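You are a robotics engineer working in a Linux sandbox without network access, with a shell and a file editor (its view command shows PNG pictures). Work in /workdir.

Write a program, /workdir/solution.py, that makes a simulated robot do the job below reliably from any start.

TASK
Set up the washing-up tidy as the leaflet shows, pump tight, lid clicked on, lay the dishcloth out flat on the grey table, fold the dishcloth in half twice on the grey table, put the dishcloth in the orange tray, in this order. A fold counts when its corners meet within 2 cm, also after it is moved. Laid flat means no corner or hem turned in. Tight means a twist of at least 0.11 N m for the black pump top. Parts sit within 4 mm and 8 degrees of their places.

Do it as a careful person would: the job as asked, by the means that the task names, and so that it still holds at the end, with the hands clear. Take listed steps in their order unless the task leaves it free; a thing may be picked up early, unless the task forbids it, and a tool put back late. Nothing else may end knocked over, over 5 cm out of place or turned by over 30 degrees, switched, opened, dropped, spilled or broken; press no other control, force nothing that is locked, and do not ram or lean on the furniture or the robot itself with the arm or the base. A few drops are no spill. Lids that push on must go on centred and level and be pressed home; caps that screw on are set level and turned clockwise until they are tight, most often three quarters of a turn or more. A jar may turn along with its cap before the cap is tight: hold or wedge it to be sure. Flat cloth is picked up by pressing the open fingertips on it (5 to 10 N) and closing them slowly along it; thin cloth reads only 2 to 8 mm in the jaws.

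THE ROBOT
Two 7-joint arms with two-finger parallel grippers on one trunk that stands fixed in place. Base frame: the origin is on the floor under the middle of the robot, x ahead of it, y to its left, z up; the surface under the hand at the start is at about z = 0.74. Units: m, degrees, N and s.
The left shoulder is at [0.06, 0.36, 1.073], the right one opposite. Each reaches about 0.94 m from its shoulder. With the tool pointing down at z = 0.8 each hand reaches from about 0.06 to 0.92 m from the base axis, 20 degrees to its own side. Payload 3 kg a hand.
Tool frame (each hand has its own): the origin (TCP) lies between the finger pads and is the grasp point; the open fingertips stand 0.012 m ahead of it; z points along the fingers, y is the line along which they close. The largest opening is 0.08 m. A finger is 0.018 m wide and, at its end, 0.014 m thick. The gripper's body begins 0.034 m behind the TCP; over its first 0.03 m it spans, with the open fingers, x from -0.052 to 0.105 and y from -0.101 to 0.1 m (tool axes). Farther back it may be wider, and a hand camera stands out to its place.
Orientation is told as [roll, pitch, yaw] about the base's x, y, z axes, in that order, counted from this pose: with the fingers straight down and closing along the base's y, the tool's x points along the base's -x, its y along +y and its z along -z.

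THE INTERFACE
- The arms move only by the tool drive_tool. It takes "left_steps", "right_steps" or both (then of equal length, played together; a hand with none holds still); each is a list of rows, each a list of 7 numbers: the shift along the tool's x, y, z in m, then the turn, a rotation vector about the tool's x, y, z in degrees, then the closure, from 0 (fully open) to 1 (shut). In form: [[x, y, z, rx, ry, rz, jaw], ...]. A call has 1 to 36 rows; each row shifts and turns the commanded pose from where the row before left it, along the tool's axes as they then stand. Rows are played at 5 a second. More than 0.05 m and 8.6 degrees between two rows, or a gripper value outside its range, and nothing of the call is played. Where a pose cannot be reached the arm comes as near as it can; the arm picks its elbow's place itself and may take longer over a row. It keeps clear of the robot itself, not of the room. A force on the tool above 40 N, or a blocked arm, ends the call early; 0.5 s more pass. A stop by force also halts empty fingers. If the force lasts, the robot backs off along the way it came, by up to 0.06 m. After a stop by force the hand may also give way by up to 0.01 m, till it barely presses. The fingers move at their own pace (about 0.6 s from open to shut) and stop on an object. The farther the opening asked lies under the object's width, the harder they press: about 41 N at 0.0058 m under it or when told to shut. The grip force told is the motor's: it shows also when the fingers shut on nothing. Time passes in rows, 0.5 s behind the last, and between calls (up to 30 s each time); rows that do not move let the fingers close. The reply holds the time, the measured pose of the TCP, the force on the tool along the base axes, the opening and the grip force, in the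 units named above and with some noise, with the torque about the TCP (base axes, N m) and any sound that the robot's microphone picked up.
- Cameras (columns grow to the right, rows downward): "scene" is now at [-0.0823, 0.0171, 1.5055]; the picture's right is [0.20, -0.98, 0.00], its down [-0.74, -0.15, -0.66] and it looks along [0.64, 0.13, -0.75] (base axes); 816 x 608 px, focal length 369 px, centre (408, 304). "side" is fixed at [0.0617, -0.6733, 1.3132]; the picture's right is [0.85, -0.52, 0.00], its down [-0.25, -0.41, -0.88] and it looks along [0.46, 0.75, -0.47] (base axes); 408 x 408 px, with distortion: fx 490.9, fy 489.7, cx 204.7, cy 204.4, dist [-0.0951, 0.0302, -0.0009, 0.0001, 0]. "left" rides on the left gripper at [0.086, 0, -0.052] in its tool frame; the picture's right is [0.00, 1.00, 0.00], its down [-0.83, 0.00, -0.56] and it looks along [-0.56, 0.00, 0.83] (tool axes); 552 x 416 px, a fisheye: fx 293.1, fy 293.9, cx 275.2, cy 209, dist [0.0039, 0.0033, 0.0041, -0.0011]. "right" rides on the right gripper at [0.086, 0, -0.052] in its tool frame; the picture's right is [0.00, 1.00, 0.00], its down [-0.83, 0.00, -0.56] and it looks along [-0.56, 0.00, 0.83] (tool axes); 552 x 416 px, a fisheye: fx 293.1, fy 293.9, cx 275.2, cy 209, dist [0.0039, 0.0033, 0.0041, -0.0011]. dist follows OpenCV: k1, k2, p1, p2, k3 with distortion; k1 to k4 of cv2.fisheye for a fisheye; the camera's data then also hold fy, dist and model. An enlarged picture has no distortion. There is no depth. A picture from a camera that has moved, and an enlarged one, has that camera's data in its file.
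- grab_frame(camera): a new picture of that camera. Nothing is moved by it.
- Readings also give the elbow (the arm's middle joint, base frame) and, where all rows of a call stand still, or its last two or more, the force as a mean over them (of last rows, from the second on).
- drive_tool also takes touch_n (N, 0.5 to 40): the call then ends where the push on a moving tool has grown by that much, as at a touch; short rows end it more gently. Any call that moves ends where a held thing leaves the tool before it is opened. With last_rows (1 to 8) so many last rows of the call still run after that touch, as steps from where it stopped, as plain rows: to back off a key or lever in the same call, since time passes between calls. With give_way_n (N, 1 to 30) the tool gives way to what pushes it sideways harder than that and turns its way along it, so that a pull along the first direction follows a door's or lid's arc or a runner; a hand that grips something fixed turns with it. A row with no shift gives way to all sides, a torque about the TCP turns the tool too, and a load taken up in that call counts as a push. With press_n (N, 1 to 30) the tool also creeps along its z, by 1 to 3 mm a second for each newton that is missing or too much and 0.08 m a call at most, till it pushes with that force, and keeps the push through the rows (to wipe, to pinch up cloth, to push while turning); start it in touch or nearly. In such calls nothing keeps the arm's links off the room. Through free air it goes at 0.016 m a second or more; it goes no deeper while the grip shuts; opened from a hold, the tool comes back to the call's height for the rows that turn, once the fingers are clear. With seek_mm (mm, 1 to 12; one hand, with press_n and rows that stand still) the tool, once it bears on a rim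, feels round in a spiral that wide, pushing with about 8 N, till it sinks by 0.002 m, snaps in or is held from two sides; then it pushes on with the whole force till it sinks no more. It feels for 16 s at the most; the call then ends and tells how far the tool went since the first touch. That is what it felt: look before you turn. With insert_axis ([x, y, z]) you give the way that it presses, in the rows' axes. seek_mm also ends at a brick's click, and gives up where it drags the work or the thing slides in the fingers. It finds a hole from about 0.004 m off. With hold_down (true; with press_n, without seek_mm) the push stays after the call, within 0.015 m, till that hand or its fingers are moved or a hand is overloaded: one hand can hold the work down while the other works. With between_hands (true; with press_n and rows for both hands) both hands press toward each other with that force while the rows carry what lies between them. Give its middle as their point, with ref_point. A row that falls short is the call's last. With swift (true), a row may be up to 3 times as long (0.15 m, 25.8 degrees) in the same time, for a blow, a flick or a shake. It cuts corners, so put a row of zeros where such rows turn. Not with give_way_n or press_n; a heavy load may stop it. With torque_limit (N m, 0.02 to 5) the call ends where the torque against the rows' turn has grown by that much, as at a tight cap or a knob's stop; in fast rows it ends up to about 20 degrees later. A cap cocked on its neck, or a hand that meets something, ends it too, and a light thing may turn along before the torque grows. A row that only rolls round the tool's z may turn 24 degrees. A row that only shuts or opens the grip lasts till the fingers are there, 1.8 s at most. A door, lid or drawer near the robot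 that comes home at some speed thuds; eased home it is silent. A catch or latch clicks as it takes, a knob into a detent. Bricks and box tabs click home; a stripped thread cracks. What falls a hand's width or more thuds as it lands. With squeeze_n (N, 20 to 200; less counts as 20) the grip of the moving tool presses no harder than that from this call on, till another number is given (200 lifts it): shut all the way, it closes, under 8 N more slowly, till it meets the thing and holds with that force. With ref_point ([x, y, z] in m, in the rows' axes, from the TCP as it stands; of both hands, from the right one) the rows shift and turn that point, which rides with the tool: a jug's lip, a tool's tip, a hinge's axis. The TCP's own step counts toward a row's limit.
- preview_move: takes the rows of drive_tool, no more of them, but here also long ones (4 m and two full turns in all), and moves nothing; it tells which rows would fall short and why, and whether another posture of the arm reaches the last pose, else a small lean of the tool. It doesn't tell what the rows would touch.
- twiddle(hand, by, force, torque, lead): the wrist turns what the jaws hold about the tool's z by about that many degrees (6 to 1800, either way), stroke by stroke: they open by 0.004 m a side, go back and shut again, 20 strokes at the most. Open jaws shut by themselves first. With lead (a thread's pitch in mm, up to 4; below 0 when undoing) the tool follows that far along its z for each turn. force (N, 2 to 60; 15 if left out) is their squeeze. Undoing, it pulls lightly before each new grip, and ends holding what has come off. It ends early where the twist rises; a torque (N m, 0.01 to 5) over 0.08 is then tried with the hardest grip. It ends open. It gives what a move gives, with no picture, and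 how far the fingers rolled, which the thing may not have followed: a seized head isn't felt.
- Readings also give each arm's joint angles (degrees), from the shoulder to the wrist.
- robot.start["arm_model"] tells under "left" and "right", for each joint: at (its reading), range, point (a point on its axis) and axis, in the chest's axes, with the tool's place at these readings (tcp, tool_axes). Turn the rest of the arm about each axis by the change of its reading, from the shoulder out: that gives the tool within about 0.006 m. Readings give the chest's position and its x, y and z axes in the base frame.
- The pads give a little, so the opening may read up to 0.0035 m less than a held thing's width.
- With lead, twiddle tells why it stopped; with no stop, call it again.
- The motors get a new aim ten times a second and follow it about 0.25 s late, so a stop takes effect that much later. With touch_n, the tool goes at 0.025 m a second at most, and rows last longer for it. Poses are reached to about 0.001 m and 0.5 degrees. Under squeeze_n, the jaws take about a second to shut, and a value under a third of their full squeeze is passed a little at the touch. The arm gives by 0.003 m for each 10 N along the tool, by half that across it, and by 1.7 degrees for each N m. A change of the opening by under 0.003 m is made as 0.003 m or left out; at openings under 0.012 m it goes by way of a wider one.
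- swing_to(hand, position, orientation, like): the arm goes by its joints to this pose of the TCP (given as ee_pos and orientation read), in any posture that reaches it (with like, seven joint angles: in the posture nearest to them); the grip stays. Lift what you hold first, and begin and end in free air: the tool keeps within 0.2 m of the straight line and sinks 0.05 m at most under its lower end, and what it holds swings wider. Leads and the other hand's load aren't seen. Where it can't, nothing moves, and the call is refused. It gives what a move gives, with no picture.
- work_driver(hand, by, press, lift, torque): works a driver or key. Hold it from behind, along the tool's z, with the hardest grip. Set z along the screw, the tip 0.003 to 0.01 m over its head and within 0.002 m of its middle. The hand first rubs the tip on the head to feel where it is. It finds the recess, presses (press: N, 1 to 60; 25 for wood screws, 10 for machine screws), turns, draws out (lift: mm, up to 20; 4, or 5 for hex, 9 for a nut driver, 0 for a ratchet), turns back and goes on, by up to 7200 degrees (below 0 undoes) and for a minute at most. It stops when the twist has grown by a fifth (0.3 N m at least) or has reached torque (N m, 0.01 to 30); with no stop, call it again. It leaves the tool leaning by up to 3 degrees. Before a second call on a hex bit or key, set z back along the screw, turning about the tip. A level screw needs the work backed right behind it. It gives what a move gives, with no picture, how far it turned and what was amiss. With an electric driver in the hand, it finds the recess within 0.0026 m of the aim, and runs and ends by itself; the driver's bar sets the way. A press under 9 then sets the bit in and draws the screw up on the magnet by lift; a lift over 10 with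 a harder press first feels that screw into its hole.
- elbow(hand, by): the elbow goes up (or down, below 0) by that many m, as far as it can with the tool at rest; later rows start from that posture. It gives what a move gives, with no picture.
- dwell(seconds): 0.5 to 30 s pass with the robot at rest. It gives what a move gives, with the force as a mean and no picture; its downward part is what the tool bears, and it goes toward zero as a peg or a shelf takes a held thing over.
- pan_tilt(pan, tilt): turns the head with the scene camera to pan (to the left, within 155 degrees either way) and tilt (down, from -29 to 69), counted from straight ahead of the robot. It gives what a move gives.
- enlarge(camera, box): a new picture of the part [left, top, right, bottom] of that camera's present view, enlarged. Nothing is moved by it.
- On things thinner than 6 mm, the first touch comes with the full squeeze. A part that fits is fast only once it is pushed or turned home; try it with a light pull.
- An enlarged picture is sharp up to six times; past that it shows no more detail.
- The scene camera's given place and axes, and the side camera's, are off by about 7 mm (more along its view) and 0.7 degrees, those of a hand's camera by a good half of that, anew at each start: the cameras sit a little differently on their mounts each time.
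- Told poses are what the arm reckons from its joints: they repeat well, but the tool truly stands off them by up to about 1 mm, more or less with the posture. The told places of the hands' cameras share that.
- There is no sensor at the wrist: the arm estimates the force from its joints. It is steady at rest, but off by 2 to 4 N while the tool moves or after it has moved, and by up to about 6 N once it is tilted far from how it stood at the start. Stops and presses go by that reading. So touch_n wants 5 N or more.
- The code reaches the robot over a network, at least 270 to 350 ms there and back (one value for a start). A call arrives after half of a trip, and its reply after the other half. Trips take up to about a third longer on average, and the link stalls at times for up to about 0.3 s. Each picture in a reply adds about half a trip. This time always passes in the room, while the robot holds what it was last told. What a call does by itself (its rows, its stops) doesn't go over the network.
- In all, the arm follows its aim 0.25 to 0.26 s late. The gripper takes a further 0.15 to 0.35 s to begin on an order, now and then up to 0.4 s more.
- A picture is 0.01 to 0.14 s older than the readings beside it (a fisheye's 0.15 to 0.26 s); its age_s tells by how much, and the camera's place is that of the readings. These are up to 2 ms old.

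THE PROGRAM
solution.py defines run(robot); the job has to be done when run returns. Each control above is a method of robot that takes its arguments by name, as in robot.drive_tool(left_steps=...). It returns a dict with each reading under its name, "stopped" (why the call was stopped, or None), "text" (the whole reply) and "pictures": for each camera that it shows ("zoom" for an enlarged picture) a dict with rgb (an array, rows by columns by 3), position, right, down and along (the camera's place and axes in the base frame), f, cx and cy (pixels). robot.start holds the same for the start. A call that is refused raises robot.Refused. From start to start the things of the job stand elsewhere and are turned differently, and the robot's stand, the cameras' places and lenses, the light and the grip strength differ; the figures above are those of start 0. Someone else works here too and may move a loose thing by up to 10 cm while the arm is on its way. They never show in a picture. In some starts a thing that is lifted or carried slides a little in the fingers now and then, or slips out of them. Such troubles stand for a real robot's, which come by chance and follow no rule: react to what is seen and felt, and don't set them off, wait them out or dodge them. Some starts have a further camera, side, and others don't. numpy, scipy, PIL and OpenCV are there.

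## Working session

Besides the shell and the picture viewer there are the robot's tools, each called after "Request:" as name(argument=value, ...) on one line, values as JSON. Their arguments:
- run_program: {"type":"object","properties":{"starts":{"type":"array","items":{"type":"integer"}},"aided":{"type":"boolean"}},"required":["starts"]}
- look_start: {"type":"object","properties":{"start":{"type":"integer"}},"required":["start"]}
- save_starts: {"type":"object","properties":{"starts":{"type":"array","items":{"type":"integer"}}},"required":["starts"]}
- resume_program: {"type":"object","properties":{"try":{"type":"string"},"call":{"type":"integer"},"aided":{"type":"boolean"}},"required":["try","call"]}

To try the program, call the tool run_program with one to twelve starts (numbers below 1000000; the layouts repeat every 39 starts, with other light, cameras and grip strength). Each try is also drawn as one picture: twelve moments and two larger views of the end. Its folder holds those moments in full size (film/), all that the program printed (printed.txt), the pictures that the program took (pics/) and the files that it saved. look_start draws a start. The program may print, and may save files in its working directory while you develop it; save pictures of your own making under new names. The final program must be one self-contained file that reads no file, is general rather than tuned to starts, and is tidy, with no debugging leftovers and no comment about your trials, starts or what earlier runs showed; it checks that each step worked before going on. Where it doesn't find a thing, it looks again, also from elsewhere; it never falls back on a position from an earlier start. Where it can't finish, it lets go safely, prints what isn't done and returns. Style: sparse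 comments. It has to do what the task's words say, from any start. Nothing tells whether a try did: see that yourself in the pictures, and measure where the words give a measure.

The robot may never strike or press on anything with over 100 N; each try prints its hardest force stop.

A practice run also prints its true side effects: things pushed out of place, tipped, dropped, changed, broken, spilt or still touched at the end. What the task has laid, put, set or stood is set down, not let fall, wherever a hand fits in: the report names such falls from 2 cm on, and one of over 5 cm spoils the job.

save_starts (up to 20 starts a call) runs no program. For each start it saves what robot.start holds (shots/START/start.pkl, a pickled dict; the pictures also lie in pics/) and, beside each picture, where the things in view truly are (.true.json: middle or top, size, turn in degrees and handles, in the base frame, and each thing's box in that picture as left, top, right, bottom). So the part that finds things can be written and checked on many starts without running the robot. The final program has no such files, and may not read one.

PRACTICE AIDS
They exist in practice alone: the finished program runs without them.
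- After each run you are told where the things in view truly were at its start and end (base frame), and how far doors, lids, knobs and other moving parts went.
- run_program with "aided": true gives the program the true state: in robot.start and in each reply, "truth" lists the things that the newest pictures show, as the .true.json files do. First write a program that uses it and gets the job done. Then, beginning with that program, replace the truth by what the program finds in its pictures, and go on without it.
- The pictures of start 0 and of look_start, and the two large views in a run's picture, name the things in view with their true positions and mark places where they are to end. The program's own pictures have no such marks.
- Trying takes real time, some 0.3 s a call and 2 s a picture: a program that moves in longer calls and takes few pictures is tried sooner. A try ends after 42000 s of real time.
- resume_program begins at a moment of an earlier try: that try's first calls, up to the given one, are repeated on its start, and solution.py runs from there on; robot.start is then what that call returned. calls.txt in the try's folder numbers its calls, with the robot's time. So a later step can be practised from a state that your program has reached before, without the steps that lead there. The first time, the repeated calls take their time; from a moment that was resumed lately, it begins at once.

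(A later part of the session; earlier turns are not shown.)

```bash
cd /workdir; cat src/f_tidy.py
```

```text
# ---------------------------------------------------------------- setting up the tidy

YAWS = np.arange(-180, 180, 10.0)
RISE = 0.12
ATTEMPTS = 12
# The widths by which a lying part can be held, and where along it.
WAISTS = {'bottle': {0.05: (0.012, 0.04, 0.066), 0.026: (0.092,)}, 'pump': {0.034: (COLLAR,)}, 'brush': {0.032: (0.05,), 0.047: (0.022,)},
          'tin': {0.044: (0.01, 0.038, 0.065)}, 'dish': {0.056: (0.014,)}}
PROBES = np.array(sorted((0.0013 * (i * heading(0) + j * heading(60)) for i, j in lattice(range(-4, 5), range(-4, 5))), key=lambda p: norm(p * (1, 1.3, 0))))[1:31]


def holder_of(name):
    return STACKED[name][0] if name in STACKED else 'base'


def tool_on(pose, grip):
    return Pose(on(pose, grip.pos), pose.axes @ grip.axes)


def glares(name, pose):
    """The shine on a lying tin hides its outline from close by."""
    return name == 'tin' and lies(pose)


def opening(name, pose, width):
    return width + (0.034 if glares(name, pose) else 0.02)


def grip_yaws(name, pose):
    if lies(pose):
        level = bearing(np.cross(UP, pose.axes[:, 2]) @ pose.axes) + 90
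        return level, level + 180
    return YAWS[np.abs(wrap(YAWS, 180)) <= 40] if name == 'pump' else YAWS


class Tidy:
    """The left hand sets up the tidy. A grip is the tool's pose in the frame of the part."""

    def __init__(self, body, room, eyes):
        self.body, self.room, self.eyes, self.hand = body, room, eyes, body.left
        self.origin, self.failures, self.places, self.random = None, 0, [], np.random.default_rng(0)

    def work(self):
        for name in PARTS:
            self.insist(self.fit, name)
            if name == 'pump':
                self.insist(self.screw_down)
        self.insist(self.click_lid)

    def insist(self, step, *arguments):
        for self.failures in range(ATTEMPTS):
            try:
                return step(*arguments)
            except Trouble as trouble:
                log('TROUBLE', trouble)  #DEV
                self.withdraw()
                if self.failures == ATTEMPTS - 1:
                    raise trouble
                self.take_stock()

    def take_stock(self):
        """Surveys the table. A part that shows in none of its usual poses is moved, so that it falls into one."""
        for _ in range(4):
            with suppress(Trouble):
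                return self.eyes.survey()
            self.rescue(min(PARTS, key=lambda name: self.eyes.fits.get(name, 9)))
        self.eyes.survey()

    def rescue(self, name):
        """Takes a part by its middle, however it lies, and lets it settle in the open."""
        hand, room, pose = self.hand, self.room, self.room.things[name]
        options = [(at_height(middle_of(name, pose), TABLE + z), tool_axes(yaw, pitch), abs(pitch) / 15 + 60 * z + self.random.uniform(0, 2)
                    + 15 * (heading(yaw + 90) @ pose.axes[:, 2]) ** 2, None) for yaw, pitch, z in lattice(YAWS, (0, 20, -20), (0.018, 0.028, 0.04))]
        stations = [station for station in hand.stations(options, room.solids(name, 'cloth'), 0.074, RISE) if station.cost < 12]
        room.lifted.add(name)
        try:
            if not stations:
                return self.coax(name)
            hand.set_gap(0.074)
            station = hand.swing(stations, room.solids())
            log('RESCUE', name, station.pos, round(station.cost, 1))  #DEV
            self.lower(station.pos + 0.003 * UP, 0.01)
            hand.set_gap(0)
            hand.move(station.above)
            log('   gap', hand.gap)  #DEV
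            if hand.gap < 0.002:
                return self.coax(name)
            self.origin, hand.load = station, balls(np.zeros(3), 0.045)
            self.set_down(name, self.landings(name, station.axes))
        except Trouble:
            log('   rescue failed', sys.exc_info()[1])  #DEV
            self.withdraw()

    def landings(self, name, axes):
        solids, spots = self.room.solids(name), self.free_spots() + 0.02 * UP
        spaces = clearance(solids[1:], balls(spots, 0.04)[:, None])
        options = [(spot, spin(yaw * UP) @ axes, self.risk(spot, space), None) for spot, space in zip(spots, spaces) for yaw in YAWS[::3]]
        return self.hand.stations(options, solids, OPEN, RISE, keep=150)

    def coax(self, name):
        """Drags a part toward the open under the shut fingertips."""
        hand, room, pose = self.hand, self.room, self.room.things[name]
        solids, body = room.solids(name), spheres_of(name, pose)
        crest, shifts = at_height(middle_of(name, pose), body[:, 2].max()), 0.06 * heading(np.arange(0, 360, 15))
        spaces = clearance(solids[1:], carried(body, np.linspace(0, 1, 5)[:, None, None] * shifts, np.eye(3)))
        costs = (400 * np.maximum(np.minimum(spaces[0], 0.003) - spaces.min(0), 0) + 60 * np.maximum(room.front + 0.12 - (crest + shifts)[:, 0], 0)
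                 - 60 * clearance(solids[1:], balls(crest + shifts + 0.04 * UP)[:, None]) + self.random.uniform(0, 1 + self.failures / 3, len(shifts)))
        options = []
        for yaw, pitch in lattice(YAWS[::2], (0, 15, -15, 30, -30, 45, -45)):
            axes = tool_axes(yaw, pitch)
            pos = crest - 0.012 * axes[:, 2] + 0.009 * abs(axes[2, 0]) * UP - 0.1 * shifts
            free = clearance(solids, carried(np.vstack([PALM, finger_spheres(0)]), pos + shifts, axes)) > 0.004
            options += [(p, axes, cost + abs(pitch) / 15, shift) for p, cost, shift in zip(pos[free], costs[free], shifts[free])]
        hand.set_gap(0)
        station = hand.swing(hand.stations(options, solids, 0, RISE), room.solids())
        log('COAX', name, crest, station.tag, round(station.cost, 1))  #DEV
        if self.lower(station.pos - 0.012 * UP, 0.035) > -0.004:
            hand.move(hand.pos - 0.002 * UP)
            hand.move(hand.aim.pos + station.tag, step=0.004, touch_n=14)
        hand.move(at_height(hand.pos, station.above[2]))

    def withdraw(self):
        """Sets down what is held where it came from, lets go and lifts the hand."""
        hand = self.hand
        if self.origin:
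            hand.set_gap(0)
        if self.origin and hand.gap > 0.003:
            hand.move(at_height(hand.pos, max(hand.pos[2], TABLE + 0.17)))
            hand.swing([self.origin], self.room.solids())
            self.lower(self.origin.pos, 0.01)
        self.let_go()
        hand.move(at_height(hand.pos, max(hand.pos[2], TABLE + 0.2)), step=0.02)

    def reach(self, pos):
        if self.hand.move(pos, touch_n=8)['stopped'] or norm(self.hand.pos - pos) > 0.006:
            raise Trouble('something is in the way')

    def lower(self, pos, slowly):
        """Goes down till the held part bears; gives how far above `pos` that is."""
        if not self.hand.move(pos + slowly * UP, touch_n=8)['stopped']:
            self.hand.move(pos - 0.006 * UP, touch_n=6, step=0.005)
        log('   short by %.4f' % (self.hand.pos[2] - pos[2]))  #DEV
        return self.hand.pos[2] - pos[2]

    def feel_in(self, pos, rim):
        """Tries places round `pos`, lifting in between so as to drag nothing, till the part goes into its seat."""
        hand = self.hand
        level = hand.pos[2]
        for offset in PROBES @ spin(bearing(hand.axes[:, 1]) * UP - 90 * UP).T:
            stops = [at_height(hand.aim.pos, level + 0.0025)] + [at_height(pos + offset, level + z) for z in (0.0025, 0.0025, 0, -0.0025, -0.005, -0.007)]
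            self.body.play({hand: [(stop, hand.aim.axes, hand.jaw) for stop in stops]}, touch_n=6)
            if hand.pos[2] < level - min(0.4 * rim, 0.004):
                return self.lower(pos + offset, min(hand.pos[2] - pos[2], 0.004))
        return level - pos[2]

    def let_go(self):
        """Opens a little; at the height of the pump, wide enough to clear its spout."""
        hand = self.hand
        hand.move(hand.pos + 0.0005 * UP)
        hand.set_gap(OPEN if hand.pos[2] > TABLE + 0.1 else min(hand.gap + 0.011, OPEN))
        self.origin, hand.load = None, np.zeros((0, 4))

    def picks(self, name, grips, width):
        pose = self.room.things[name]
        options = [(*tool_on(pose, grip), self.random.uniform(0, self.failures), grip) for grip in grips]
        return self.hand.stations(options, self.room.solids(name), opening(name, pose, width), RISE, 0.0015, near=solids_of(name, pose))

    def puts(self, name, grip):
        room, holder, seat = self.room, holder_of(name), self.room.seat(name)
        options = [(*tool_on(upright(seat, yaw), grip), 0, grip) for yaw in YAWS]
        gap, rise = (OPEN, 0.09) if name == 'pump' else (PARTS[name].width + 0.008, TABLE + 0.12 - seat[2])
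        return self.hand.stations(options, room.solids(name, holder), gap, rise, 0.0015, near=solids_of(holder, room.things[holder]))

    def free_spots(self):
        return lattice(self.room.front + np.arange(0.09, 0.33, 0.035), self.room.wall - np.arange(0.13, 0.5, 0.04), [TABLE])

    def risk(self, spot, space):
        """A part is best put down well away from other things and from the table's edge."""
        return crowding(space / 4) + 20 * max(self.room.front + 0.2 - spot[0], 0)

    def stands(self, name, grip):
        solids, spots = self.room.solids(name), self.free_spots()
        spaces = clearance(solids[1:], balls(spots + 0.02 * UP, ROUND[name][0][0])[:, None])
        options = [(*tool_on(upright(spot, yaw), grip), self.risk(spot, space), grip) for spot, space in zip(spots, spaces) if space > 0.015 for yaw in YAWS[::3]]
        return self.hand.stations(options, solids, PARTS[name].width + 0.012, RISE, keep=150)

    def plan(self, name):
        """How awkward the best grip is that also serves to put the part down, and its stations."""
        pose, part, best = self.room.things[name], PARTS[name], (99, None)
        for rank, lean in enumerate((45, 55, 35, 65, 75) if lies(pose) else (0, 10, 20, 30, 40, 50, 60)):
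            for pitch, height in lattice(list({lean, -lean}), part.grips):
                extra = rank + 30 * (height - part.grips[0])
                if extra + 0.5 > best[0]:
                    continue
                if name in ('dish', 'lid', 'pump') and not lies(pose):
                    height += 0.009 * np.sin(np.radians(lean)) + 0.004 * (name == 'pump')
                picks = self.picks(name, [Pose(height * UP, tool_axes(yaw, pitch)) for yaw in grip_yaws(name, pose)], part.width)
                puts = picks and (self.stands if lies(pose) and name != 'pump' else self.puts)(name, picks[0].tag)
                if puts and extra + picks[0].cost + puts[0].cost < best[0]:
                    best = extra + picks[0].cost + puts[0].cost, picks
                    log('PLAN', name, round(best[0], 1), pitch, round(height, 4), 'room %.4f %.4f' % (picks[0].room, puts[0].room))  #DEV
        return best

    def pick(self, name, stations, width):
        hand, room, pose = self.hand, self.room, self.room.things[name]
        if not stations:
            self.rescue(name)
            raise Trouble(f'the {name} cannot be reached')
        hand.set_gap(opening(name, pose, width))
        station = hand.swing(stations, room.solids())
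        self.reach(station.pos + 0.07 * UP)
        if not glares(name, pose):
            pose = self.eyes.confirm(name, pose, turn=10 * (name == 'pump' or lies(pose)), share=0.75 if lies(pose) else 1)
        grip = station.tag
        pos, axes = tool_on(pose, grip)
        hand.move(pos + 0.06 * UP, axes)
        self.reach(pos)
        hand.set_gap(0)
        log('   gap', hand.gap)  #DEV
        if abs(hand.gap + 0.0013 - width) > 0.0035:
            raise Trouble(f'the grip on the {name} has missed')
        self.origin = station._replace(pos=pos, axes=axes, above=pos + RISE * UP)
        hand.load = spheres_of(name, Pose(-grip.pos @ grip.axes, grip.axes.T))
        del room.things[name]
        room.lifted.add(name)
        if hand.move(pos + RISE * UP, step=0.02)['stopped'] or hand.gap < width - 0.008:
            raise Trouble(f'the {name} has slipped')
        return grip

    def carry(self, name, stations, level=None):
        width = self.hand.gap
        station = self.hand.swing(stations, self.room.solids(), level)
        if self.hand.gap < 0.75 * width:
            raise Trouble(f'the {name} has slipped')
        return station

    def set_down(self, name, stations):
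        station = self.carry(name, stations)
        log('PLAN set down', station.pos, round(station.cost, 1))  #DEV
        self.lower(station.pos, 0.012)
        self.let_go()
        self.hand.move(at_height(self.hand.pos, station.above[2]))

    def fit(self, name):
        hand, room, part = self.hand, self.room, PARTS[name]
        if norm(room.things[name].pos - room.seat(name)) < 0.004:
            return room.fitted.append(name)
        self.places.append(room.things[name].pos)
        tries = (norm(self.places - self.places[-1]) < 0.02).sum()
        if lies(room.things[name]) and tries > 2:
            self.rescue(name)
            self.take_stock()
        elif lies(room.things[name]) and self.plan(name)[0] > 3 + 6 * tries:
            self.lay_free(name)
            self.take_stock()
        if lies(room.things[name]) and name != 'pump':
            self.set_down(name, self.stands(name, self.pick(name, self.plan(name)[1], part.width)))
            self.take_stock()
            if lies(room.things[name]):
                raise Trouble(f'the {name} does not stand')
        grip = self.pick(name, self.plan(name)[1], part.width)
        station = self.carry(name, self.puts(name, grip), None if name == 'pump' else 12)
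        seat = self.find_seat(name)
        pos, self.body.heard = seat + grip.pos, ''
        hand.move(at_height(pos, hand.aim.pos[2]))
        short = self.lower(pos, part.rim + 0.006)
        if 0.55 * part.rim < short < part.rim + 0.008:
            short = self.feel_in(pos, part.rim)
        # A pump that stays cocked on the neck comes level under the grips that screw it down.
        if not -0.0045 < short < (part.rim + 0.005 if name == 'pump' else 0.55 * part.rim):
            raise Trouble(f'the {name} does not go into its place')
        if name in ('pump', 'lid'):
            hand.press(*((8, 5) if name == 'pump' else (21, 10)))
        self.let_go()
        room.things[name] = upright(at_height(hand.pos, seat[2]), bearing((hand.axes @ grip.axes.T)[:, 0]))
        hand.move(at_height(hand.pos, station.above[2]))
        self.eyes.confirm(name, room.things[name], 0.004, 15 * (name == 'pump'), 0.6)
        room.fitted.append(name)

    def find_seat(self, name):
        """Looks past the held part; where that hides too much, the holder stays where it was last seen."""
        room, holder, sights = self.room, holder_of(name), [self.eyes.look(wide=True)]
        with suppress(Trouble):
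            known = room.things[holder]
            seen = self.eyes.confirm(holder, known, turn=5 * (holder == 'base'), sights=sights)
            if name != 'pump' or norm(seen.pos - known.pos) > 0.005:
                room.place(holder, seen)
        if holder != 'base':
            return room.seat(name)
        well, fit = settle(name + ' well', sights, upright(at_height(room.seat(name), TABLE)), 0.002)
        told(name + ' well', well, fit, upright(at_height(room.seat(name), TABLE)))  #DEV
        return well.pos + WELL_FLOOR * UP if fit > 0.35 else room.seat(name)

    def lay_free(self, name):
        """A lying part that cannot be taken as needed is taken in any other way and laid down in the open."""
        hand, room, part, pose = self.hand, self.room, PARTS[name], self.room.things[name]
        tops = heading(bearing(UP @ pose.axes) + np.arange(-30, 31, 15))
        holds = {width: [Pose(z * UP + 0.004 * top, tool_axes(bearing(top) + flip, pitch)) for z in heights for top in tops for flip in (0, 180)
                         for pitch in range(-120, 121, 15)] for width, heights in WAISTS[name].items()}
        if name == 'pump':
            sides = [(side, axis) for side in tops for axis in (UP, -UP)]
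            holds[0.04] = [Pose(0.07 * UP + 0.0165 * side + shift * np.cross(side, UP), np.c_[np.cross(side, axis), axis, -side])
                           for side, axis in sides for shift in (0, 0.005, -0.005)]
            holds[0.006] = [Pose(z * UP + 0.003 * side, spin(pitch * np.cross(side, UP)) @ np.c_[axis, np.cross(axis, side), -side])
                            for side, axis in sides for z in (0.03, 0.015) for pitch in (0, 17, -17, 35)]
        choices = [(self.picks(name, [g for g in grips if (pose.axes @ g.axes)[2, 2] < -0.75], width), width) for width, grips in holds.items()]
        stations, width = min(choices, key=lambda c: c[0][0].cost + 2 * (c[1] < 0.01) if c[0] else 99)
        grip = self.pick(name, stations, width)
        solids = room.solids()[1:]
        places = [lying(spot, yaw, np.sign(pose.axes[2, 1]), False) if name == 'pump' else toppled(name, spot, yaw)
                  for spot in self.free_spots() for yaw in YAWS[::3]]
        again = [(*tool_on(place, Pose(part.grips[0] * UP, tool_axes(yaw, pitch))), 0, place) for place in places
                 if clearance(solids, spheres_of(name, place)) > 0.015 for yaw in grip_yaws(name, place) for pitch in (45, -45)]
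        again = hand.stations(again, room.solids(), part.width + 0.02, RISE, 0.0015, keep=150)
        options = [(*tool_on(s.tag, grip), s.cost + self.risk(s.pos, clearance(solids, spheres_of(name, s.tag))), grip) for s in again]
        log('PLAN relay', width)  #DEV
        self.set_down(name, hand.stations(options, solids, width + 0.015, RISE))

    def plan_strokes(self):
        """Stations at the pump from which the hand can turn it clockwise by a quarter turn."""
        hand, room = self.hand, self.room
        pos = room.things['pump'].pos + 0.065 * UP
        solids, best = room.solids('pump', 'bottle'), (99, None)
        turns = spin(np.r_[0:-91:-10][:, None] * UP)[:, None]
        for rank, pitch in enumerate((0, 15, -15, 30, -30)):
            stations = best[0] > rank + 1 and hand.stations([(pos, tool_axes(yaw, pitch), 0, None) for yaw in YAWS], solids, OPEN, 0.07)
            if not stations:
                continue
            axes = turns @ np.array([s.axes for s in stations])
            q, fine = hand.chain.follow(np.array([s.q for s in stations]), np.broadcast_to(pos, axes.shape[:-1]), axes)
            space = np.minimum(clearance(solids, carried(np.vstack([PALM, finger_spheres(OPEN)]), pos, axes)), clearance(solids, hand.chain.spheres(q)) / 2).min(0)
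            cost = (np.array([s.cost for s in stations]) + rank + crowding(space) + 99 * ((space < 0.002) | ~fine.all(0))
                    + np.maximum(15 - hand.chain.leeway(q).min(0), 0) / 5 + np.maximum(45 - q[..., 3].min(0), 0) / 10)
            if cost.min() < best[0]:
                best = cost.min(), [stations[i] for i in np.argsort(cost) if cost[i] < 99]
                log('PLAN strokes', round(best[0], 1), pitch, round(bearing(-best[1][0].axes[:, 0])))  #DEV
        if not best[1]:
            raise Trouble('there is no room to turn the pump')
        return best[1]

    def stroke(self, station, most, force=0, parts=1):
        """Grips the collar clear of the spout and turns it clockwise by up to `most`; gives the angle and the mean twist."""
        hand, pump = self.hand, self.room.things['pump']
        grip, notch = at_height(pump.pos, station.pos[2]), 2.5
        knuckles = balls(lattice([-0.009, 0, 0.009], [-0.029, 0.029], [-0.012, -0.018, -0.024]), 0.004)
        fingers = np.vstack([finger_spheres(gap) for gap in (0.034, 0.046, 0.058)] + [knuckles, PALM])
        free = clearance(solids_of('pump', pump)[-1:], carried(fingers, grip, spin(np.arange(0, 360, notch)[:, None] * UP) @ station.axes)) > 0.001
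        late = lambda turned: next((n for n in range(36) if free[turned - n]), 99)
        most = max(round(most / notch), 1)
        if late(0) > 36:
            raise Trouble('the spout is in the way')
        turn = notch * max(range(1, min(36 - late(0), most) + 1), key=lambda n: 1.01 * n - late(n) * (n < most))
        way = hand.path(grip + 0.012 * UP, spin(-notch * late(0) * UP) @ station.axes, turn=8.4)
        self.body.play({hand: way + hand.path(grip, start=way[-1])})
        hand.set_gap(0)
        if not 0.03 < hand.gap < 0.0345:
            raise Trouble('the grip on the pump has missed')
        rest, twists = hand.force[2], []
        for _ in range(3 if force > 15 else force > 0):
            if hand.force[2] - rest < force - 2:
                hand.move(hand.aim.pos - GIVE * (force - hand.force[2] + rest) * UP, count=2)
        for _ in range(parts):
            if hand.move(axes=spin(-turn / parts * UP) @ hand.aim.axes, turn=8.4)['stopped']:
                raise Trouble('the pump jams')
            twists.append(hand.torque[2])
        log('   stroke late %.0f turn %.0f force %.0f twist %.2f z %.4f' % (notch * late(0), turn, hand.force[2], np.mean(twists), hand.pos[2]))  #DEV
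        self.room.things['pump'] = Pose(pump.pos, spin(-turn * UP) @ pump.axes)
        self.body.play({hand: [(grip, hand.aim.axes, 1), (grip, hand.aim.axes, 0)]})
        return turn, np.mean(twists)

    def find_pump(self, station, screwed=0.0):
        """Looks at the pump on the bottle; gives how far its spout is anticlockwise of where the leaflet shows it."""
        room, sights = self.room, []
        self.hand.move(station.above)
        for turn in (-80, 0):
            self.hand.move(station.above, spin(turn * UP) @ station.axes, turn=8.4)
            sights.append(self.eyes.look(wide=True))
        known = room.things['pump']
        seen = self.eyes.confirm('pump', Pose(known.pos - screwed * UP, known.axes), 0.005, 60, sights=sights)
        pump = Pose(known.pos if norm(seen.pos[:2] - known.pos[:2]) < 0.004 else seen.pos + screwed * UP, seen.axes)
        room.things['base'] = self.eyes.confirm('base', room.things['base'], turn=8, share=0.5, sights=sights)
        room.things.update(pump=pump, bottle=upright(at_height(pump.pos, TABLE + WELL_FLOOR)))
        return wrap(bearing(pump.axes[:, 0]) - bearing(room.things['base'].axes[:, 0]) + 90)

    def screw_down(self):
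        """Pressed into its well, the bottle holds against the twist; unpressed, it turns along till the spout points right."""
        self.hand.set_gap(OPEN)
        station = self.hand.swing(self.plan_strokes(), self.room.solids())
        self.find_pump(station)
        turned = 0
        while turned < 700:
            turned += self.stroke(station, 90, 10 if turned < 500 else 22)[0]
        for force in (30, 31, 32):
            twist = self.stroke(station, 45, force, 6)[1] - self.stroke(station, 45, 0, 6)[1]
            log('   twist %.2f' % twist)  #DEV
            if twist > 0.12:
                break
        for _ in range(4):
            rest = self.find_pump(station, 0.004)
            log('   spout off %.0f' % rest)  #DEV
            if abs(rest) < 5:
                break
            rest = rest % 360 - 14 * (rest % 360 > 40)
            while rest > 1.5:
                rest -= self.stroke(station, rest)[0]

    def click_lid(self):
        hand, room = self.hand, self.room
        for force in (30, 35):
            if 'snap' in self.body.heard:
                return
            hand.set_gap(0.012)
            options = [(room.things['lid'].pos + 0.029 * UP, tool_axes(yaw, pitch), abs(pitch) / 10, None) for yaw in YAWS for pitch in (0, 15, -15, 30, -30)]
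            station = hand.swing(hand.stations(options, room.solids('lid', 'tin'), 0.012, 0.07), room.solids())
            lid = self.eyes.confirm('lid', room.things['lid'], share=0.6)
            self.lower(lid.pos + 0.029 * UP, 0.01)
            hand.press(force, 12)
            hand.move(station.above)
```

```bash
cd /workdir; cat src/a_core.py
```

```text
"""Sets up the washing-up tidy, lays the dishcloth flat, folds it twice and puts it in the tray."""
from collections import namedtuple
from contextlib import suppress

import cv2
import numpy as np
from scipy import ndimage
from scipy.optimize import least_squares
from scipy.spatial.transform import Rotation

TABLE = 0.74
AHEAD, LEFT, UP = np.eye(3)
OPEN = 0.08
GIVE = 0.00045  # m per N that the arm yields downward


class Trouble(Exception):
    """A step did not work out."""


# ---------------------------------------------------------------- geometry

def vec(*parts):
    return np.hstack(parts).astype(float)


def norm(v):
    return np.linalg.norm(v, axis=-1)


def unit(v):
    return v / np.maximum(norm(v), 1e-12)[..., None]


def wrap(angle, period=360.0):
    return (angle + period / 2) % period - period / 2


def heading(angle):
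    a = np.radians(angle)
    return np.stack([np.cos(a), np.sin(a), np.zeros_like(a)], -1)


def bearing(v):
    return np.degrees(np.arctan2(v[..., 1], v[..., 0]))


def at_height(p, z):
    return vec(p[:2], z)


def spin(rotvec):
    return Rotation.from_rotvec(rotvec, degrees=True).as_matrix()


def spin_of(matrix):
    return Rotation.from_matrix(matrix).as_rotvec(degrees=True)


def tool_axes(yaw, pitch=0.0, roll=0.0):
    return Rotation.from_euler('xyz', [roll, pitch, yaw], degrees=True).as_matrix() * [-1, 1, -1]


def apply(matrix, v):
    return (matrix @ v[..., None])[..., 0]


def spins(rotvecs):
    return spin(rotvecs.reshape(-1, 3)).reshape(rotvecs.shape + (3,))


def lattice(*ranges):
    return np.stack(np.meshgrid(*ranges, indexing='ij'), -1).reshape(-1, len(ranges))


def balls(points, radius=0.0):
    points = np.atleast_2d(points)
    return np.c_[points, np.full(len(points), radius)]


# ---------------------------------------------------------------- obstacles

def box(centre, size, axes=np.eye(3)):
    def distance(points):
        d = np.abs((points - centre) @ axes) - np.asarray(size) / 2
        return norm(np.maximum(d, 0)) + np.minimum(d.max(-1), 0)
    return distance


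def cylinder(foot, axis, radius, low, high):
    def distance(points):
        d = points - foot
        along = d @ axis
        across = np.sqrt(np.maximum((d * d).sum(-1) - along ** 2, 0)) - radius
        beyond = np.maximum(low - along, along - high)
        return np.hypot(np.maximum(across, 0), np.maximum(beyond, 0)) + np.minimum(np.maximum(across, beyond), 0)
    return distance


def half_space(point, normal):
    return lambda points: (points - point) @ normal


def cluster(spheres):
    def distance(points):
        squares = (points ** 2).sum(-1)[..., None] - 2 * points @ spheres[:, :3].T + (spheres[:, :3] ** 2).sum(-1)
        return (np.sqrt(np.maximum(squares, 0)) - spheres[:, 3]).min(-1)
    return distance


def clearance(solids, spheres):
    """Least distance of each set of spheres (..., n, 4) from the solids."""
    least = np.full(spheres.shape[:-2], 1.0)
    for solid in solids:
        least = np.minimum(least, (solid(spheres[..., :3]) - spheres[..., 3]).min(-1))
    return least


def separation(first, second):
    """Least distance between two sets of spheres (..., n, 4)."""
    a, b = first[..., :3], second[..., :3]
    squares = (a ** 2).sum(-1)[..., :, None] - 2 * a @ np.swapaxes(b, -1, -2) + (b ** 2).sum(-1)[..., None, :]
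    return (np.sqrt(np.maximum(squares, 0)) - first[..., :, None, 3] - second[..., None, :, 3]).min((-1, -2))


def carried(spheres, pos, axes):
    centres = spheres[:, :3] @ np.swapaxes(axes, -1, -2) + pos[..., None, :]
    return np.concatenate([centres, np.broadcast_to(spheres[:, 3:], centres.shape[:-1] + (1,))], -1)


def finger_spheres(gap):
    outline = [(0, 0.012), (0.014, 0.012), (0, -0.002), (0.016, -0.002), (0.021, -0.014), (0.027, -0.027)]
    return balls([(x, side * (gap / 2 + y), z) for side in (-1, 1) for x in (-0.009, 0, 0.009) for y, z in outline])


PALM = np.vstack([
    balls(lattice([-0.012, 0.012], np.linspace(-0.093, 0.093, 15), [-0.043]), 0.009),
    balls(lattice([0], np.linspace(-0.082, 0.082, 7), [-0.062, -0.09]), 0.022),
    balls(lattice([-0.043], [-0.008, 0.008], [-0.051, -0.073]), 0.01),
    balls([(0.094, 0, -0.062)], 0.021),
    balls(np.linspace((0.03, 0, -0.09), (0.075, 0, -0.07), 5), 0.009),
    balls(lattice([0], [0], [-0.125, -0.155, -0.2]), 0.046),
    balls(lattice([0], [-0.075, 0.075], [-0.13]), 0.026)])
HULL = np.vstack([PALM[PALM[:, 3] > 0.02], balls(lattice([0], [-0.035, 0, 0.035], [-0.012]), 0.025), balls((-0.038, 0, -0.062), 0.019)])


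# ---------------------------------------------------------------- kinematics

class Chain:
    """Kinematics of one arm, for many postures at once (angles in degrees)."""

    def __init__(self, model, chest, chest_axes, side):
        frame = np.array(chest_axes, float).T
        self.at = np.array(model['at'], float)
        self.low, self.high = np.array(model['range'], float).T
        self.points = np.array(model['point']) @ frame.T + chest
        self.axes = unit(np.array(model['axis']) @ frame.T)
        self.tcp = frame @ model['tcp'] + chest
        self.tool = Rotation.from_matrix(frame @ np.array(model['tool_axes']).T).as_matrix()
        shoulder, _, upper, elbow, wrist, _, last = self.points
        ahead = self.axes[4] * np.sign(self.axes[4] @ (wrist - elbow))
        inward = -side * self.axes[5]
        self.flesh = {
            2: np.vstack([balls(np.linspace(shoulder, upper, 4)[1:], 0.075), balls(elbow + side * 0.05 * self.axes[3], 0.066)]),
            3: np.vstack([balls(elbow - side * 0.05 * self.axes[3], 0.066), balls(wrist - 0.37 * ahead, 0.07)]),
            4: np.vstack([balls([wrist - d * ahead for d in (0.3, 0.24)], 0.064),
                          balls([wrist - d * ahead + s * inward for d, s in ((0.18, 0.04), (0.12, 0.07), (0.06, 0.08))], 0.052),
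                          balls(wrist + 0.07 * inward, 0.061)]),
            5: np.vstack([balls(np.linspace(wrist, last - 0.145 * self.tool[:, 2], 3), 0.054), balls(last - 0.045 * self.tool[:, 2], 0.05)])}

    def links(self, q):
        turn, shift, frames = np.eye(3), np.zeros(3), []
        for i in range(7):
            a = np.radians(q[..., i] - self.at[i])[..., None, None]
            k = np.cross(np.eye(3), self.axes[i])
            step = np.eye(3) + np.sin(a) * k + (1 - np.cos(a)) * (k @ k)
            shift = shift + apply(turn, self.points[i] - step @ self.points[i])
            turn = turn @ step
            frames.append((turn, shift))
        return frames

    def pose(self, q):
        turn, shift = self.links(q)[-1]
        return turn @ self.tcp + shift, turn @ self.tool

    def spheres(self, q):
        frames = self.links(q)
        return np.concatenate([carried(s, frames[i][1], frames[i][0]) for i, s in self.flesh.items()], -2)

    def approach(self, q, pos, axes, rounds, swivel=None):
        """Least joint motion toward the pose; with swivel, the elbow goes that far out of the arm's upright plane."""
        for _ in range(rounds):
            frames = self.links(q)
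            points = np.stack([turn @ p + shift for (turn, shift), p in zip(frames, self.points)], -2)
            hinges = np.stack([turn @ a for (turn, _), a in zip(frames, self.axes)], -2)
            turn, shift = frames[-1]
            now = turn @ self.tcp + shift
            twist = 0.5 * np.cross(turn @ self.tool, axes, axis=-2).sum(-1)
            error = np.concatenate([pos - now, 0.3 * twist], -1)
            slope = np.concatenate([np.cross(hinges, now[..., None, :] - points), 0.3 * hinges], -1)
            if swivel is not None:
                across = unit(np.cross(UP, points[..., 4, :] - self.points[0]))
                out = ((points[..., 3, :] - self.points[0]) * across).sum(-1)
                lever = (np.cross(hinges, points[..., 3:4, :] - points) * across[..., None, :]).sum(-1) * (np.arange(7) < 3)
                error = np.concatenate([error, 0.3 * (swivel - out)[..., None]], -1)
                slope = np.concatenate([slope, 0.3 * lever[..., None]], -1)
            damped = np.swapaxes(slope, -1, -2) @ slope + 2e-5 * np.eye(error.shape[-1])
            step = np.degrees(slope @ np.linalg.solve(damped, error[..., None]))[..., 0]
            q = q + step / np.maximum(np.abs(step).max(-1, keepdims=True) / 25, 1)
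        return q

    def solve(self, pos, axes, swivel):
        wrist = pos - 0.207 * axes[..., 2] - self.points[0]
        q = np.zeros(pos.shape[:-1] + (7,)) + [0, 0, 0, 120, 0, 60, 0]
        q[..., 0] = bearing(wrist) * self.axes[0, 2]
        q[..., 1] = np.interp(norm(wrist[..., :2]), [0.3, 0.55, 0.8], [-35, 5, 65])
        q[..., 3] = np.interp(norm(wrist), [0.3, 0.55, 0.8], [165, 125, 45])
        for _ in range(2):
            turn, _ = self.links(q)[-1]
            now = turn @ self.tool
            rest = np.swapaxes(now, -1, -2) @ axes
            roll = np.degrees(np.arctan2(rest[..., 1, 0] - rest[..., 0, 1], rest[..., 0, 0] + rest[..., 1, 1]))
            q[..., 6] += roll * np.sign(self.axes[6] @ self.tool[:, 2])
            q = self.approach(q, pos, axes, 9, swivel)
        # Of the two shoulder postures with the same elbow, take the one whose upper arm is not rolled over.
        q[..., :3] = np.where(np.abs(wrap(q[..., 2:3])) > 100, q[..., :3] * (1, -1, 1) + (180, 0, 180), q[..., :3])
        middle = (self.low + self.high) / 2
        return self.approach(middle + wrap(q - middle), pos, axes, 3)

    def follow(self, q, positions, axes):
        """Postures along a path (first index), and for each step whether the arm gets there in comfort."""
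        path = []
        for p, a in zip(positions, axes):
            q = self.approach(q, p, a, 3)
            path.append(q)
        path = np.array(path)
        p, a = self.pose(path)
        reached = (norm(p - positions) < 0.001) & (np.abs(a - axes).max((-1, -2)) < 0.01)
        return path, reached & (self.leeway(path) > 3) & (path[..., 3] > 30)

    def leeway(self, q):
        return np.minimum(q - self.low, self.high - q).min(-1)

    def unsteadiness(self, q):
        """Where the joints turn far for a little height, the arm misjudges its force and chatters in contact."""
        pos, axes = self.pose(q)
        return np.maximum(norm(self.approach(q, pos + 0.001 * UP, axes, 1) - q) - 0.33, 0)


# ---------------------------------------------------------------- the robot

Pose = namedtuple('Pose', 'pos axes')
Station = namedtuple('Station', 'cost pos axes above q room tag')


class Hand:
    def __init__(self, body, name, side):
        start = body.robot.start
        self.body, self.name, self.side = body, name, side
        self.chain = Chain(start['arm_model'][name], np.array(start['chest position']), start['chest axes'], side)
        self.load = np.zeros((0, 4))
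        self.read(start)
        self.aim = Pose(self.pos, self.axes)
        self.jaw = self.closure

    def read(self, reply):
        if self.name + '_ee_pos' in reply:
            self.pos, angles, self.force, self.torque, self.q = (
                np.array(reply[f'{self.name}_{key}'], float) for key in ('ee_pos', 'orientation', 'ft_force', 'ft_torque', 'joint angles'))
            self.axes = tool_axes(*angles[::-1])
            self.gap = reply[self.name + '_finger_gap']
            self.closure = 1.0 if reply[self.name + '_grasp_force'] > 5 else float(np.clip(1 - self.gap / OPEN, 0, 1))

    @property
    def other(self):
        return self.body.right if self.side > 0 else self.body.left

    def spheres(self, q, load=None):
        load = self.load if load is None else load
        own = np.vstack([PALM, finger_spheres(self.gap), load])
        return np.concatenate([self.chain.spheres(q), carried(own, *self.chain.pose(q))], -2)

    def hull(self, q):
        return np.concatenate([self.chain.spheres(q), carried(HULL, *self.chain.pose(q))], -2)

    def bulk(self):
        return cluster(self.hull(self.q))

    def stations(self, options, solids, gap, rise, margin=0.003, load=None, near=(), alone=False, keep=40):
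        """Ranks tool poses (pos, axes, cost, tag) that can be reached straight down from `rise` above.

        The solids in `near` only have to clear the palm and the arm.
        """
        if not options:
            return []
        pos, axes, cost = (np.array([o[i] for o in options], float) for i in range(3))
        fingers = finger_spheres(gap) if load is None else np.vstack([finger_spheres(gap), load])
        solids, near, mate = list(solids), list(near), [] if alone else [self.other.bulk()]
        room = clearance(solids + near, carried(PALM, pos, axes))
        for share in (0, 0.15, 0.4, 1):
            ok = room > margin
            lifted = pos[ok] + share * rise * UP
            room[ok] = np.minimum(room[ok], clearance(solids, carried(fingers, lifted, axes[ok])))
            if share:
                room[ok] = np.minimum(room[ok], clearance(solids + near, carried(PALM, lifted, axes[ok])))
        wrist = norm(pos - 0.207 * axes[..., 2] - self.chain.points[0])
        usable = np.flatnonzero((room > margin) & (wrist < 0.81))
        order = usable[np.argsort((cost + crowding(room))[usable])]
        found = []
        for first in range(0, len(order), keep):
            swivels = -self.side * np.array([0, 0.07, 0.15, -0.07])
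            index = np.repeat(order[first:first + keep], len(swivels))
            swivel = np.tile(swivels, len(index) // len(swivels))
            heights = np.linspace(0, rise, 2 + int(rise / 0.03))[:, None, None] * UP
            q = self.chain.solve(pos[index], axes[index], swivel)
            path, fine = self.chain.follow(q, pos[index] + heights, np.broadcast_to(axes[index], (len(heights),) + axes[index].shape))
            arm_room = clearance(solids + near + mate, self.chain.spheres(path)).min(0)
            hand_room = clearance(mate, carried(PALM, pos[index] + heights, axes[index])).min(0)
            strain = (np.maximum(15 - self.chain.leeway(path).min(0), 0) / 10 + np.maximum(12 - path[..., 5].min(0), 0) / 6
                      + np.maximum(45 - path[..., 3].min(0), 0) / 15 + np.abs(path[-1] - self.q).max(-1) / 300 + (q[:, 2] / 90) ** 2
                      + 6 * self.chain.unsteadiness(q))
            total = cost[index] + crowding(room[index]) + crowding(np.minimum(arm_room, hand_room) / 2) + strain
            for k in np.flatnonzero(fine.all(0) & (arm_room > margin + 0.003) & (hand_room > 0.01)):
                i = index[k]
                found.append(Station(total[k], pos[i], axes[i], pos[i] + rise * UP, path[-1, k], room[i], options[i][3]))
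            if len(found) > 5:
                break
        return sorted(found, key=lambda s: s.cost)

    def swing_room(self, start, end, solids, level):
        """Clearance of a move by the joints, or -1 if it strays or tips what is held."""
        q = np.linspace(start, end, 3 + int(np.abs(end - start).max() / 4))
        pos, axes = self.chain.pose(q)
        line = np.linspace(pos[0], pos[-1], 20)
        stray = norm(pos[:, None] - line).min(1).max() > 0.17 or pos[:, 2].min() < min(pos[0, 2], pos[-1, 2]) - 0.04
        if stray or (level and (axes[:, 2] @ axes[0, 2]).min() < np.cos(np.radians(level))):
            return -1
        room = clearance(solids, self.spheres(q))
        needed = np.minimum(np.minimum(room[0] + 0.002 * np.arange(len(q)), room[-1] + 0.002 * np.arange(len(q))[::-1]) - 0.003, 0.025)
        return (room - needed).min()

    def route(self, goal, solids, level, detour):
        solids = list(solids) + [self.other.bulk()]
        if not detour and self.swing_room(self.q, goal, solids, level) > 0:
            return [goal]
        (start_pos, start_axes), (end_pos, end_axes) = self.chain.pose(self.q), self.chain.pose(goal)
        random = np.random.default_rng(detour)
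        for attempt in range(13 * detour, 60):
            count = 1 + attempt % 3
            shares = (np.arange(count) + random.uniform(0.2, 0.8, count) if attempt > 2 else np.arange(count) + 0.5) / count
            q = self.q + shares[:, None] * (goal - self.q)
            pos = start_pos + shares[:, None] * (end_pos - start_pos)
            pos = pos + [0, -0.03 * self.side, 0.03] + random.uniform(-1, 1, (count, 3)) * min(0.004 * attempt, 0.12) + 0.002 * attempt * UP
            axes = self.chain.pose(q)[1]
            if level:
                lean = np.cross(apply(axes, start_axes[2]), UP)
                axes = spin(np.degrees(np.arcsin(np.clip(norm(lean), 0, 1)))[:, None] * unit(lean)) @ axes
            q = self.chain.approach(q, pos, axes, 8)
            stops = [self.q, *q, goal]
            free = self.chain.leeway(q).min() > 3 and clearance(solids, self.spheres(q)).min() > 0.02
            if free and all(self.swing_room(a, b, solids, level) > 0 for a, b in zip(stops, stops[1:])):
                return stops[1:]
        return None

    def swing(self, stations, solids, level=None):
        """Goes above the first of the stations to which there is a free way."""
        queue = [(station, 0) for station in stations[:8]]
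        for station, detour in queue:
            route = self.route(station.q, solids, level, detour)
            if route is None:
                continue
            try:
                for q in route:
                    pos, axes = (station.above, station.axes) if q is route[-1] else self.chain.pose(q)
                    angles = Rotation.from_matrix(axes * [-1, 1, -1]).as_euler('xyz', degrees=True)
                    reply = self.body.call('swing_to', hand=self.name, position=pos.tolist(), orientation=angles.tolist(), like=q.tolist())
                    self.aim = Pose(self.pos, self.axes) if reply['stopped'] else Pose(pos, axes)
                    if reply['stopped']:
                        raise Trouble(f'the {self.name} arm was stopped: {reply["stopped"]}')
                return station
            except self.body.robot.Refused as e:
                log('   REFUSED', e)  #DEV
                queue.append((station, detour + 1))
        raise Trouble(f'there is no free way for the {self.name} arm')

    def go_home(self, solids):
        pos = vec(0.4, 0.36 if self.side > 0 else -0.48, 1.1)
        if norm(self.pos - pos) > 0.03:
            self.swing(self.stations([(pos, tool_axes(yaw), abs(yaw) / 50, None) for yaw in (0, -20, 20)], solids, self.gap, 0.0), solids)

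    def park(self, solids):
        try:
            self.go_home(solids)
        except Trouble:
            self.other.go_home(solids)
            self.go_home(solids)

    def rows(self, poses):
        rows = []
        for pos, axes, jaw in poses:
            rows.append([*((pos - self.aim.pos) @ self.aim.axes).tolist(), *spin_of(self.aim.axes.T @ axes).tolist(), float(jaw)])
            self.aim, self.jaw = Pose(pos, axes), float(jaw)
        return rows

    def resync(self, stopped, pressed):
        """Rows count from the commanded pose, which stops and presses shift."""
        if stopped:
            self.aim = Pose(self.pos, self.axes)
            if abs(self.closure - self.jaw) > 0.05:
                self.jaw = self.closure
        elif pressed:
            self.aim = Pose(self.pos - GIVE * self.force[2] * UP, self.aim.axes)
        elif norm(self.force) < 7 and (norm(self.aim.pos - self.pos) > 0.005 or norm(spin_of(self.aim.axes @ self.axes.T)) > 1.5):
            self.aim = Pose(self.pos, self.axes)

    def path(self, pos=None, axes=None, step=0.03, turn=7.0, count=1, start=None):
        start = start or self.aim
        shift = np.zeros(3) if pos is None else pos - start[0]
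        rotvec = np.zeros(3) if axes is None else spin_of(axes @ start[1].T)
        count = int(max(count, np.ceil(norm(shift) / step), np.ceil(norm(rotvec) / turn)))
        return [(start[0] + s * shift, spin(s * rotvec) @ start[1], self.jaw) for s in np.arange(1, count + 1) / count]

    def move(self, pos=None, axes=None, step=0.03, turn=7.0, count=1, **options):
        return self.body.play({self: self.path(pos, axes, step, turn, count)}, **options)

    def set_gap(self, gap, **options):
        self.jaw = float(np.clip(1 - gap / OPEN, 0, 1))
        return self.move(**options)

    def press(self, force, rows, **options):
        return self.move(count=rows, press_n=force, insert_axis=(-UP @ self.axes).tolist(), **options)


def crowding(room):
    return 3 * np.exp(-np.maximum(room, 0) / 0.007)


class Body:
    def __init__(self, robot):
        self.robot = robot
        self.left, self.right = Hand(self, 'left', 1), Hand(self, 'right', -1)
        self.heard = ''

    def call(self, control, **arguments):
        reply = getattr(self.robot, control)(**arguments)
        self.left.read(reply)
        self.right.read(reply)
        self.heard += str(reply.get('heard') or '')
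        trace(self, control, arguments, reply)  #DEV
        return reply

    def play(self, paths, **options):
        rows = {hand.name + '_steps': hand.rows(poses) for hand, poses in paths.items()}
        for first in range(0, len(next(iter(rows.values()))), 36):
            reply = self.call('drive_tool', **{key: r[first:first + 36] for key, r in rows.items()}, **options)
            if reply['stopped']:
                break
        for hand in paths:
            hand.resync(reply['stopped'], 'press_n' in options)
        return reply
```

```bash
cd /workdir; cat src/b_room.py src/c_view.py src/h_run.py
```

```text
# ---------------------------------------------------------------- the things

# Round parts as stacked cylinders (radius, from, to) on their own z axis; the pump's spout lies along its x.
ROUND = {
    'bottle': [(0.025, 0, 0.076), (0.02, 0.076, 0.082), (0.013, 0.082, 0.0993)],
    'dish': [(0.028, 0, 0.028)],
    'brush': [(0.0235, 0, 0.03), (0.016, 0.03, 0.064)],
    'tin': [(0.022, 0, 0.075)],
    'lid': [(0.0225, 0, 0.017)],
    'pump': [(0.003, 0, 0.05), (0.017, 0.05, 0.066), (0.01, 0.066, 0.09)]}
BOXES = {'base': (0.216, 0.08, 0.022), 'block': (0.048, 0.048, 0.056), 'tray': (0.19, 0.24, 0.022)}
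WELLS = {'bottle': (-0.07, 0.026), 'dish': (0.0, 0.029), 'tin': (0.07, 0.023)}
STACKED = {'pump': ('bottle', 0.04), 'brush': ('dish', 0.004), 'lid': ('tin', 0.069)}
# In the leaflet's order: the heights to grip each part at, its width there, and how much higher it stands on the rim of its seat.
Part = namedtuple('Part', 'grips width rim')
PARTS = {'bottle': Part((0.069, 0.074), 0.05, 0.016), 'pump': Part((0.062,), 0.034, 0.0095), 'dish': Part((0.029,), 0.056, 0.016),
         'brush': Part((0.052,), 0.032, 0.024), 'tin': Part((0.052, 0.062), 0.044, 0.016), 'lid': Part((0.0185,), 0.045, 0.006)}
WELL_FLOOR = 0.006
COLLAR = 0.058


def upright(pos, yaw=0.0):
    return Pose(np.array(pos, float), spin(yaw * UP))


def on(pose, local):
    return pose.pos + np.asarray(local, float) @ pose.axes.T


def solids_of(name, pose):
    if name in BOXES:
        return [box(on(pose, UP * BOXES[name][2] / 2), BOXES[name], pose.axes)]
    solids = [cylinder(pose.pos, pose.axes[:, 2], *part) for part in ROUND[name]]
    if name == 'pump':
        solids.append(box(on(pose, (0.02, 0, 0.086)), (0.028, 0.008, 0.008), pose.axes))
    return solids


def spheres_of(name, pose):
    rims = [(r * np.cos(a), r * np.sin(a), z) for r, *ends in ROUND[name] for z in ends for a in np.arange(8) * np.pi / 4]
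    return balls(on(pose, rims), 0.002)


class Room:
    """What is known of where things are. The table stands square to the robot, between a wall on the left and a counter."""

    def __init__(self):
        self.things, self.fitted, self.lifted = {}, [], set()
        self.front, self.wall = 0.24, 0.53
        self.cloth = np.zeros((0, 4))

    def solids(self, *without):
        solids = [half_space(TABLE * UP, UP), half_space(vec(0, self.wall, 0), vec(0, -1, 0)),
                  half_space(vec(self.front + 0.71, 0, 0), vec(-1, 0, 0)),
                  box(vec(self.front + 0.4, self.wall - 1.4, 0.5), (0.9, 1.0, 0.86)),
                  box(vec(-0.03, 0, TABLE / 2), (0.36, 1.1, TABLE)), cylinder(vec(-0.15, 0, 0), UP, 0.1, 0, 1.7)]
        if 'base' not in self.things:
            return solids + [box(vec(0.7, 0.1, TABLE), (0.9, 1.2, 0.25)), box(vec(0.9, 0.3, TABLE), (0.4, 0.8, 0.56))]
        solids.append(box(vec(self.leaflet_foot() + 0.096, self.wall - 0.29, TABLE + 0.1325), (0.012, 0.58, 0.335), spin([0, 36, 0])))
        if len(self.cloth) and 'cloth' not in without:
            solids.append(cluster(self.cloth))
        return solids + [s for name, pose in self.things.items() if name not in without for s in solids_of(name, pose)]

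    def leaflet_foot(self):
        """The leaflet leans back from a line behind the base."""
        return max(self.front + 0.45, on(self.things['base'], lattice([-0.108, 0.108], [-0.04, 0.04], [0]))[:, 0].max())

    def seat(self, name):
        if name in WELLS:
            return on(self.things['base'], (WELLS[name][0], 0, WELL_FLOOR))
        holder, height = STACKED[name]
        return self.things[holder].pos + height * UP

    def place(self, name, pose):
        """Notes where a thing is; what is fitted to the base goes along with it."""
        self.things[name] = pose
        for part in self.fitted * (name == 'base'):
            self.things[part] = Pose(self.seat(part), self.things[part].axes)
# ---------------------------------------------------------------- pictures

LENS_AT = vec(0.086, 0, -0.052)
CLEAR_SIGHT = unit(vec(-0.375, 0, 0.927))  # middle of what a hand camera sees past the fingers


class View:
    """A picture and its camera; `mount` corrects the camera's place and turn in the frame `holder`."""

    def __init__(self, picture, holder=np.eye(3), mount=np.zeros(6)):
        self.rgb = np.asarray(picture['rgb'], np.float32)
        self.told = Pose(vec(picture['position']), Rotation.from_matrix(np.c_[picture['right'], picture['down'], picture['along']]).as_matrix())
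        self.focal = vec(picture['f'], picture.get('fy', picture['f']))
        self.centre = vec(picture['cx'], picture['cy'])
        self.fisheye = np.r_[1, picture['dist']][::-1] if picture.get('model') == 'fisheye' else None
        self.holder = holder
        self.correct(mount)

    def correct(self, mount):
        self.pos = self.told.pos + self.holder @ mount[:3]
        self.axes = spin(self.holder @ mount[3:]) @ self.told.axes

    def project(self, points):
        d = (points - self.pos) @ self.axes
        if self.fisheye is None:
            return self.centre + self.focal * d[..., :2] / np.maximum(d[..., 2:], 1e-6)
        off = np.maximum(norm(d[..., :2]), 1e-9)
        angle = np.arctan2(off, d[..., 2])
        return self.centre + self.focal * d[..., :2] * (angle * np.polyval(self.fisheye, angle ** 2) / off)[..., None]

    def rays(self, pixels):
        flat = (pixels - self.centre) / self.focal
        depth = np.ones(flat.shape[:-1])
        if self.fisheye is not None:
            angle = off = np.maximum(norm(flat), 1e-9)
            for _ in range(4):
                angle = off / np.polyval(self.fisheye, angle ** 2)
            depth = off / np.tan(angle)
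        return unit(np.concatenate([flat, depth[..., None]], -1)) @ self.axes.T

    def on_plane(self, pixels, z):
        rays = self.rays(pixels)
        return self.pos + rays * ((z - self.pos[2]) / rays[..., 2])[..., None]

    def shows(self, points):
        pixels = self.project(points)
        return pixels.min() > 8 and (self.rgb.shape[1::-1] - pixels).min() > 8

    def sample(self, points, image=None):
        pixels = self.project(points).astype(np.float32)
        return cv2.remap(self.rgb if image is None else image, pixels[..., 0], pixels[..., 1], cv2.INTER_LINEAR)


def disc(radius):
    return cv2.getStructuringElement(cv2.MORPH_ELLIPSE, (2 * radius + 1,) * 2)


def ground_grid(centre, half, step, yaw=0.0):
    """Points of a level square, rows running against its x and columns against its y."""
    line = -np.arange(-half, half + step / 2, step)
    return centre + line[:, None, None] * heading(yaw) + line[None, :, None] * heading(yaw + 90)


def viewpoints(target, distance, leans=(0, 10, 20), yaws=np.arange(-180, 180, 15.0)):
    options = []
    for lean in leans:
        for yaw in yaws:
            axes = tool_axes(yaw, 22 - lean)
            options.append((target - axes @ (distance * CLEAR_SIGHT + LENS_AT), axes, abs(lean - leans[0]) / 10, None))
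    return options
def run(robot):
    body, room = Body(robot), Room()
    eyes = Eyes(body, room)
    jobs = {'setting up the tidy': Tidy, 'laying out, folding and stowing the dishcloth': Laundry}
    if start_no() in _LOG.get('cloth first', ()): jobs = dict(list(jobs.items())[::-1])  #DEV
    try:
        eyes.explore()
        for job, worker in list(jobs.items()):
            worker(body, room, eyes).work()
            del jobs[job]
            log('DONE', job)  #DEV
        print('The tidy is set up and the folded dishcloth is in the tray.')
    except (Trouble, robot.Refused) as trouble:
        log('FAILED', trouble)  #DEV
        print(f'Not done: {"; ".join(jobs)} ({trouble}).')
    for hand in (body.left, body.right):
        with suppress(Trouble):
            hand.park(room.solids())
```

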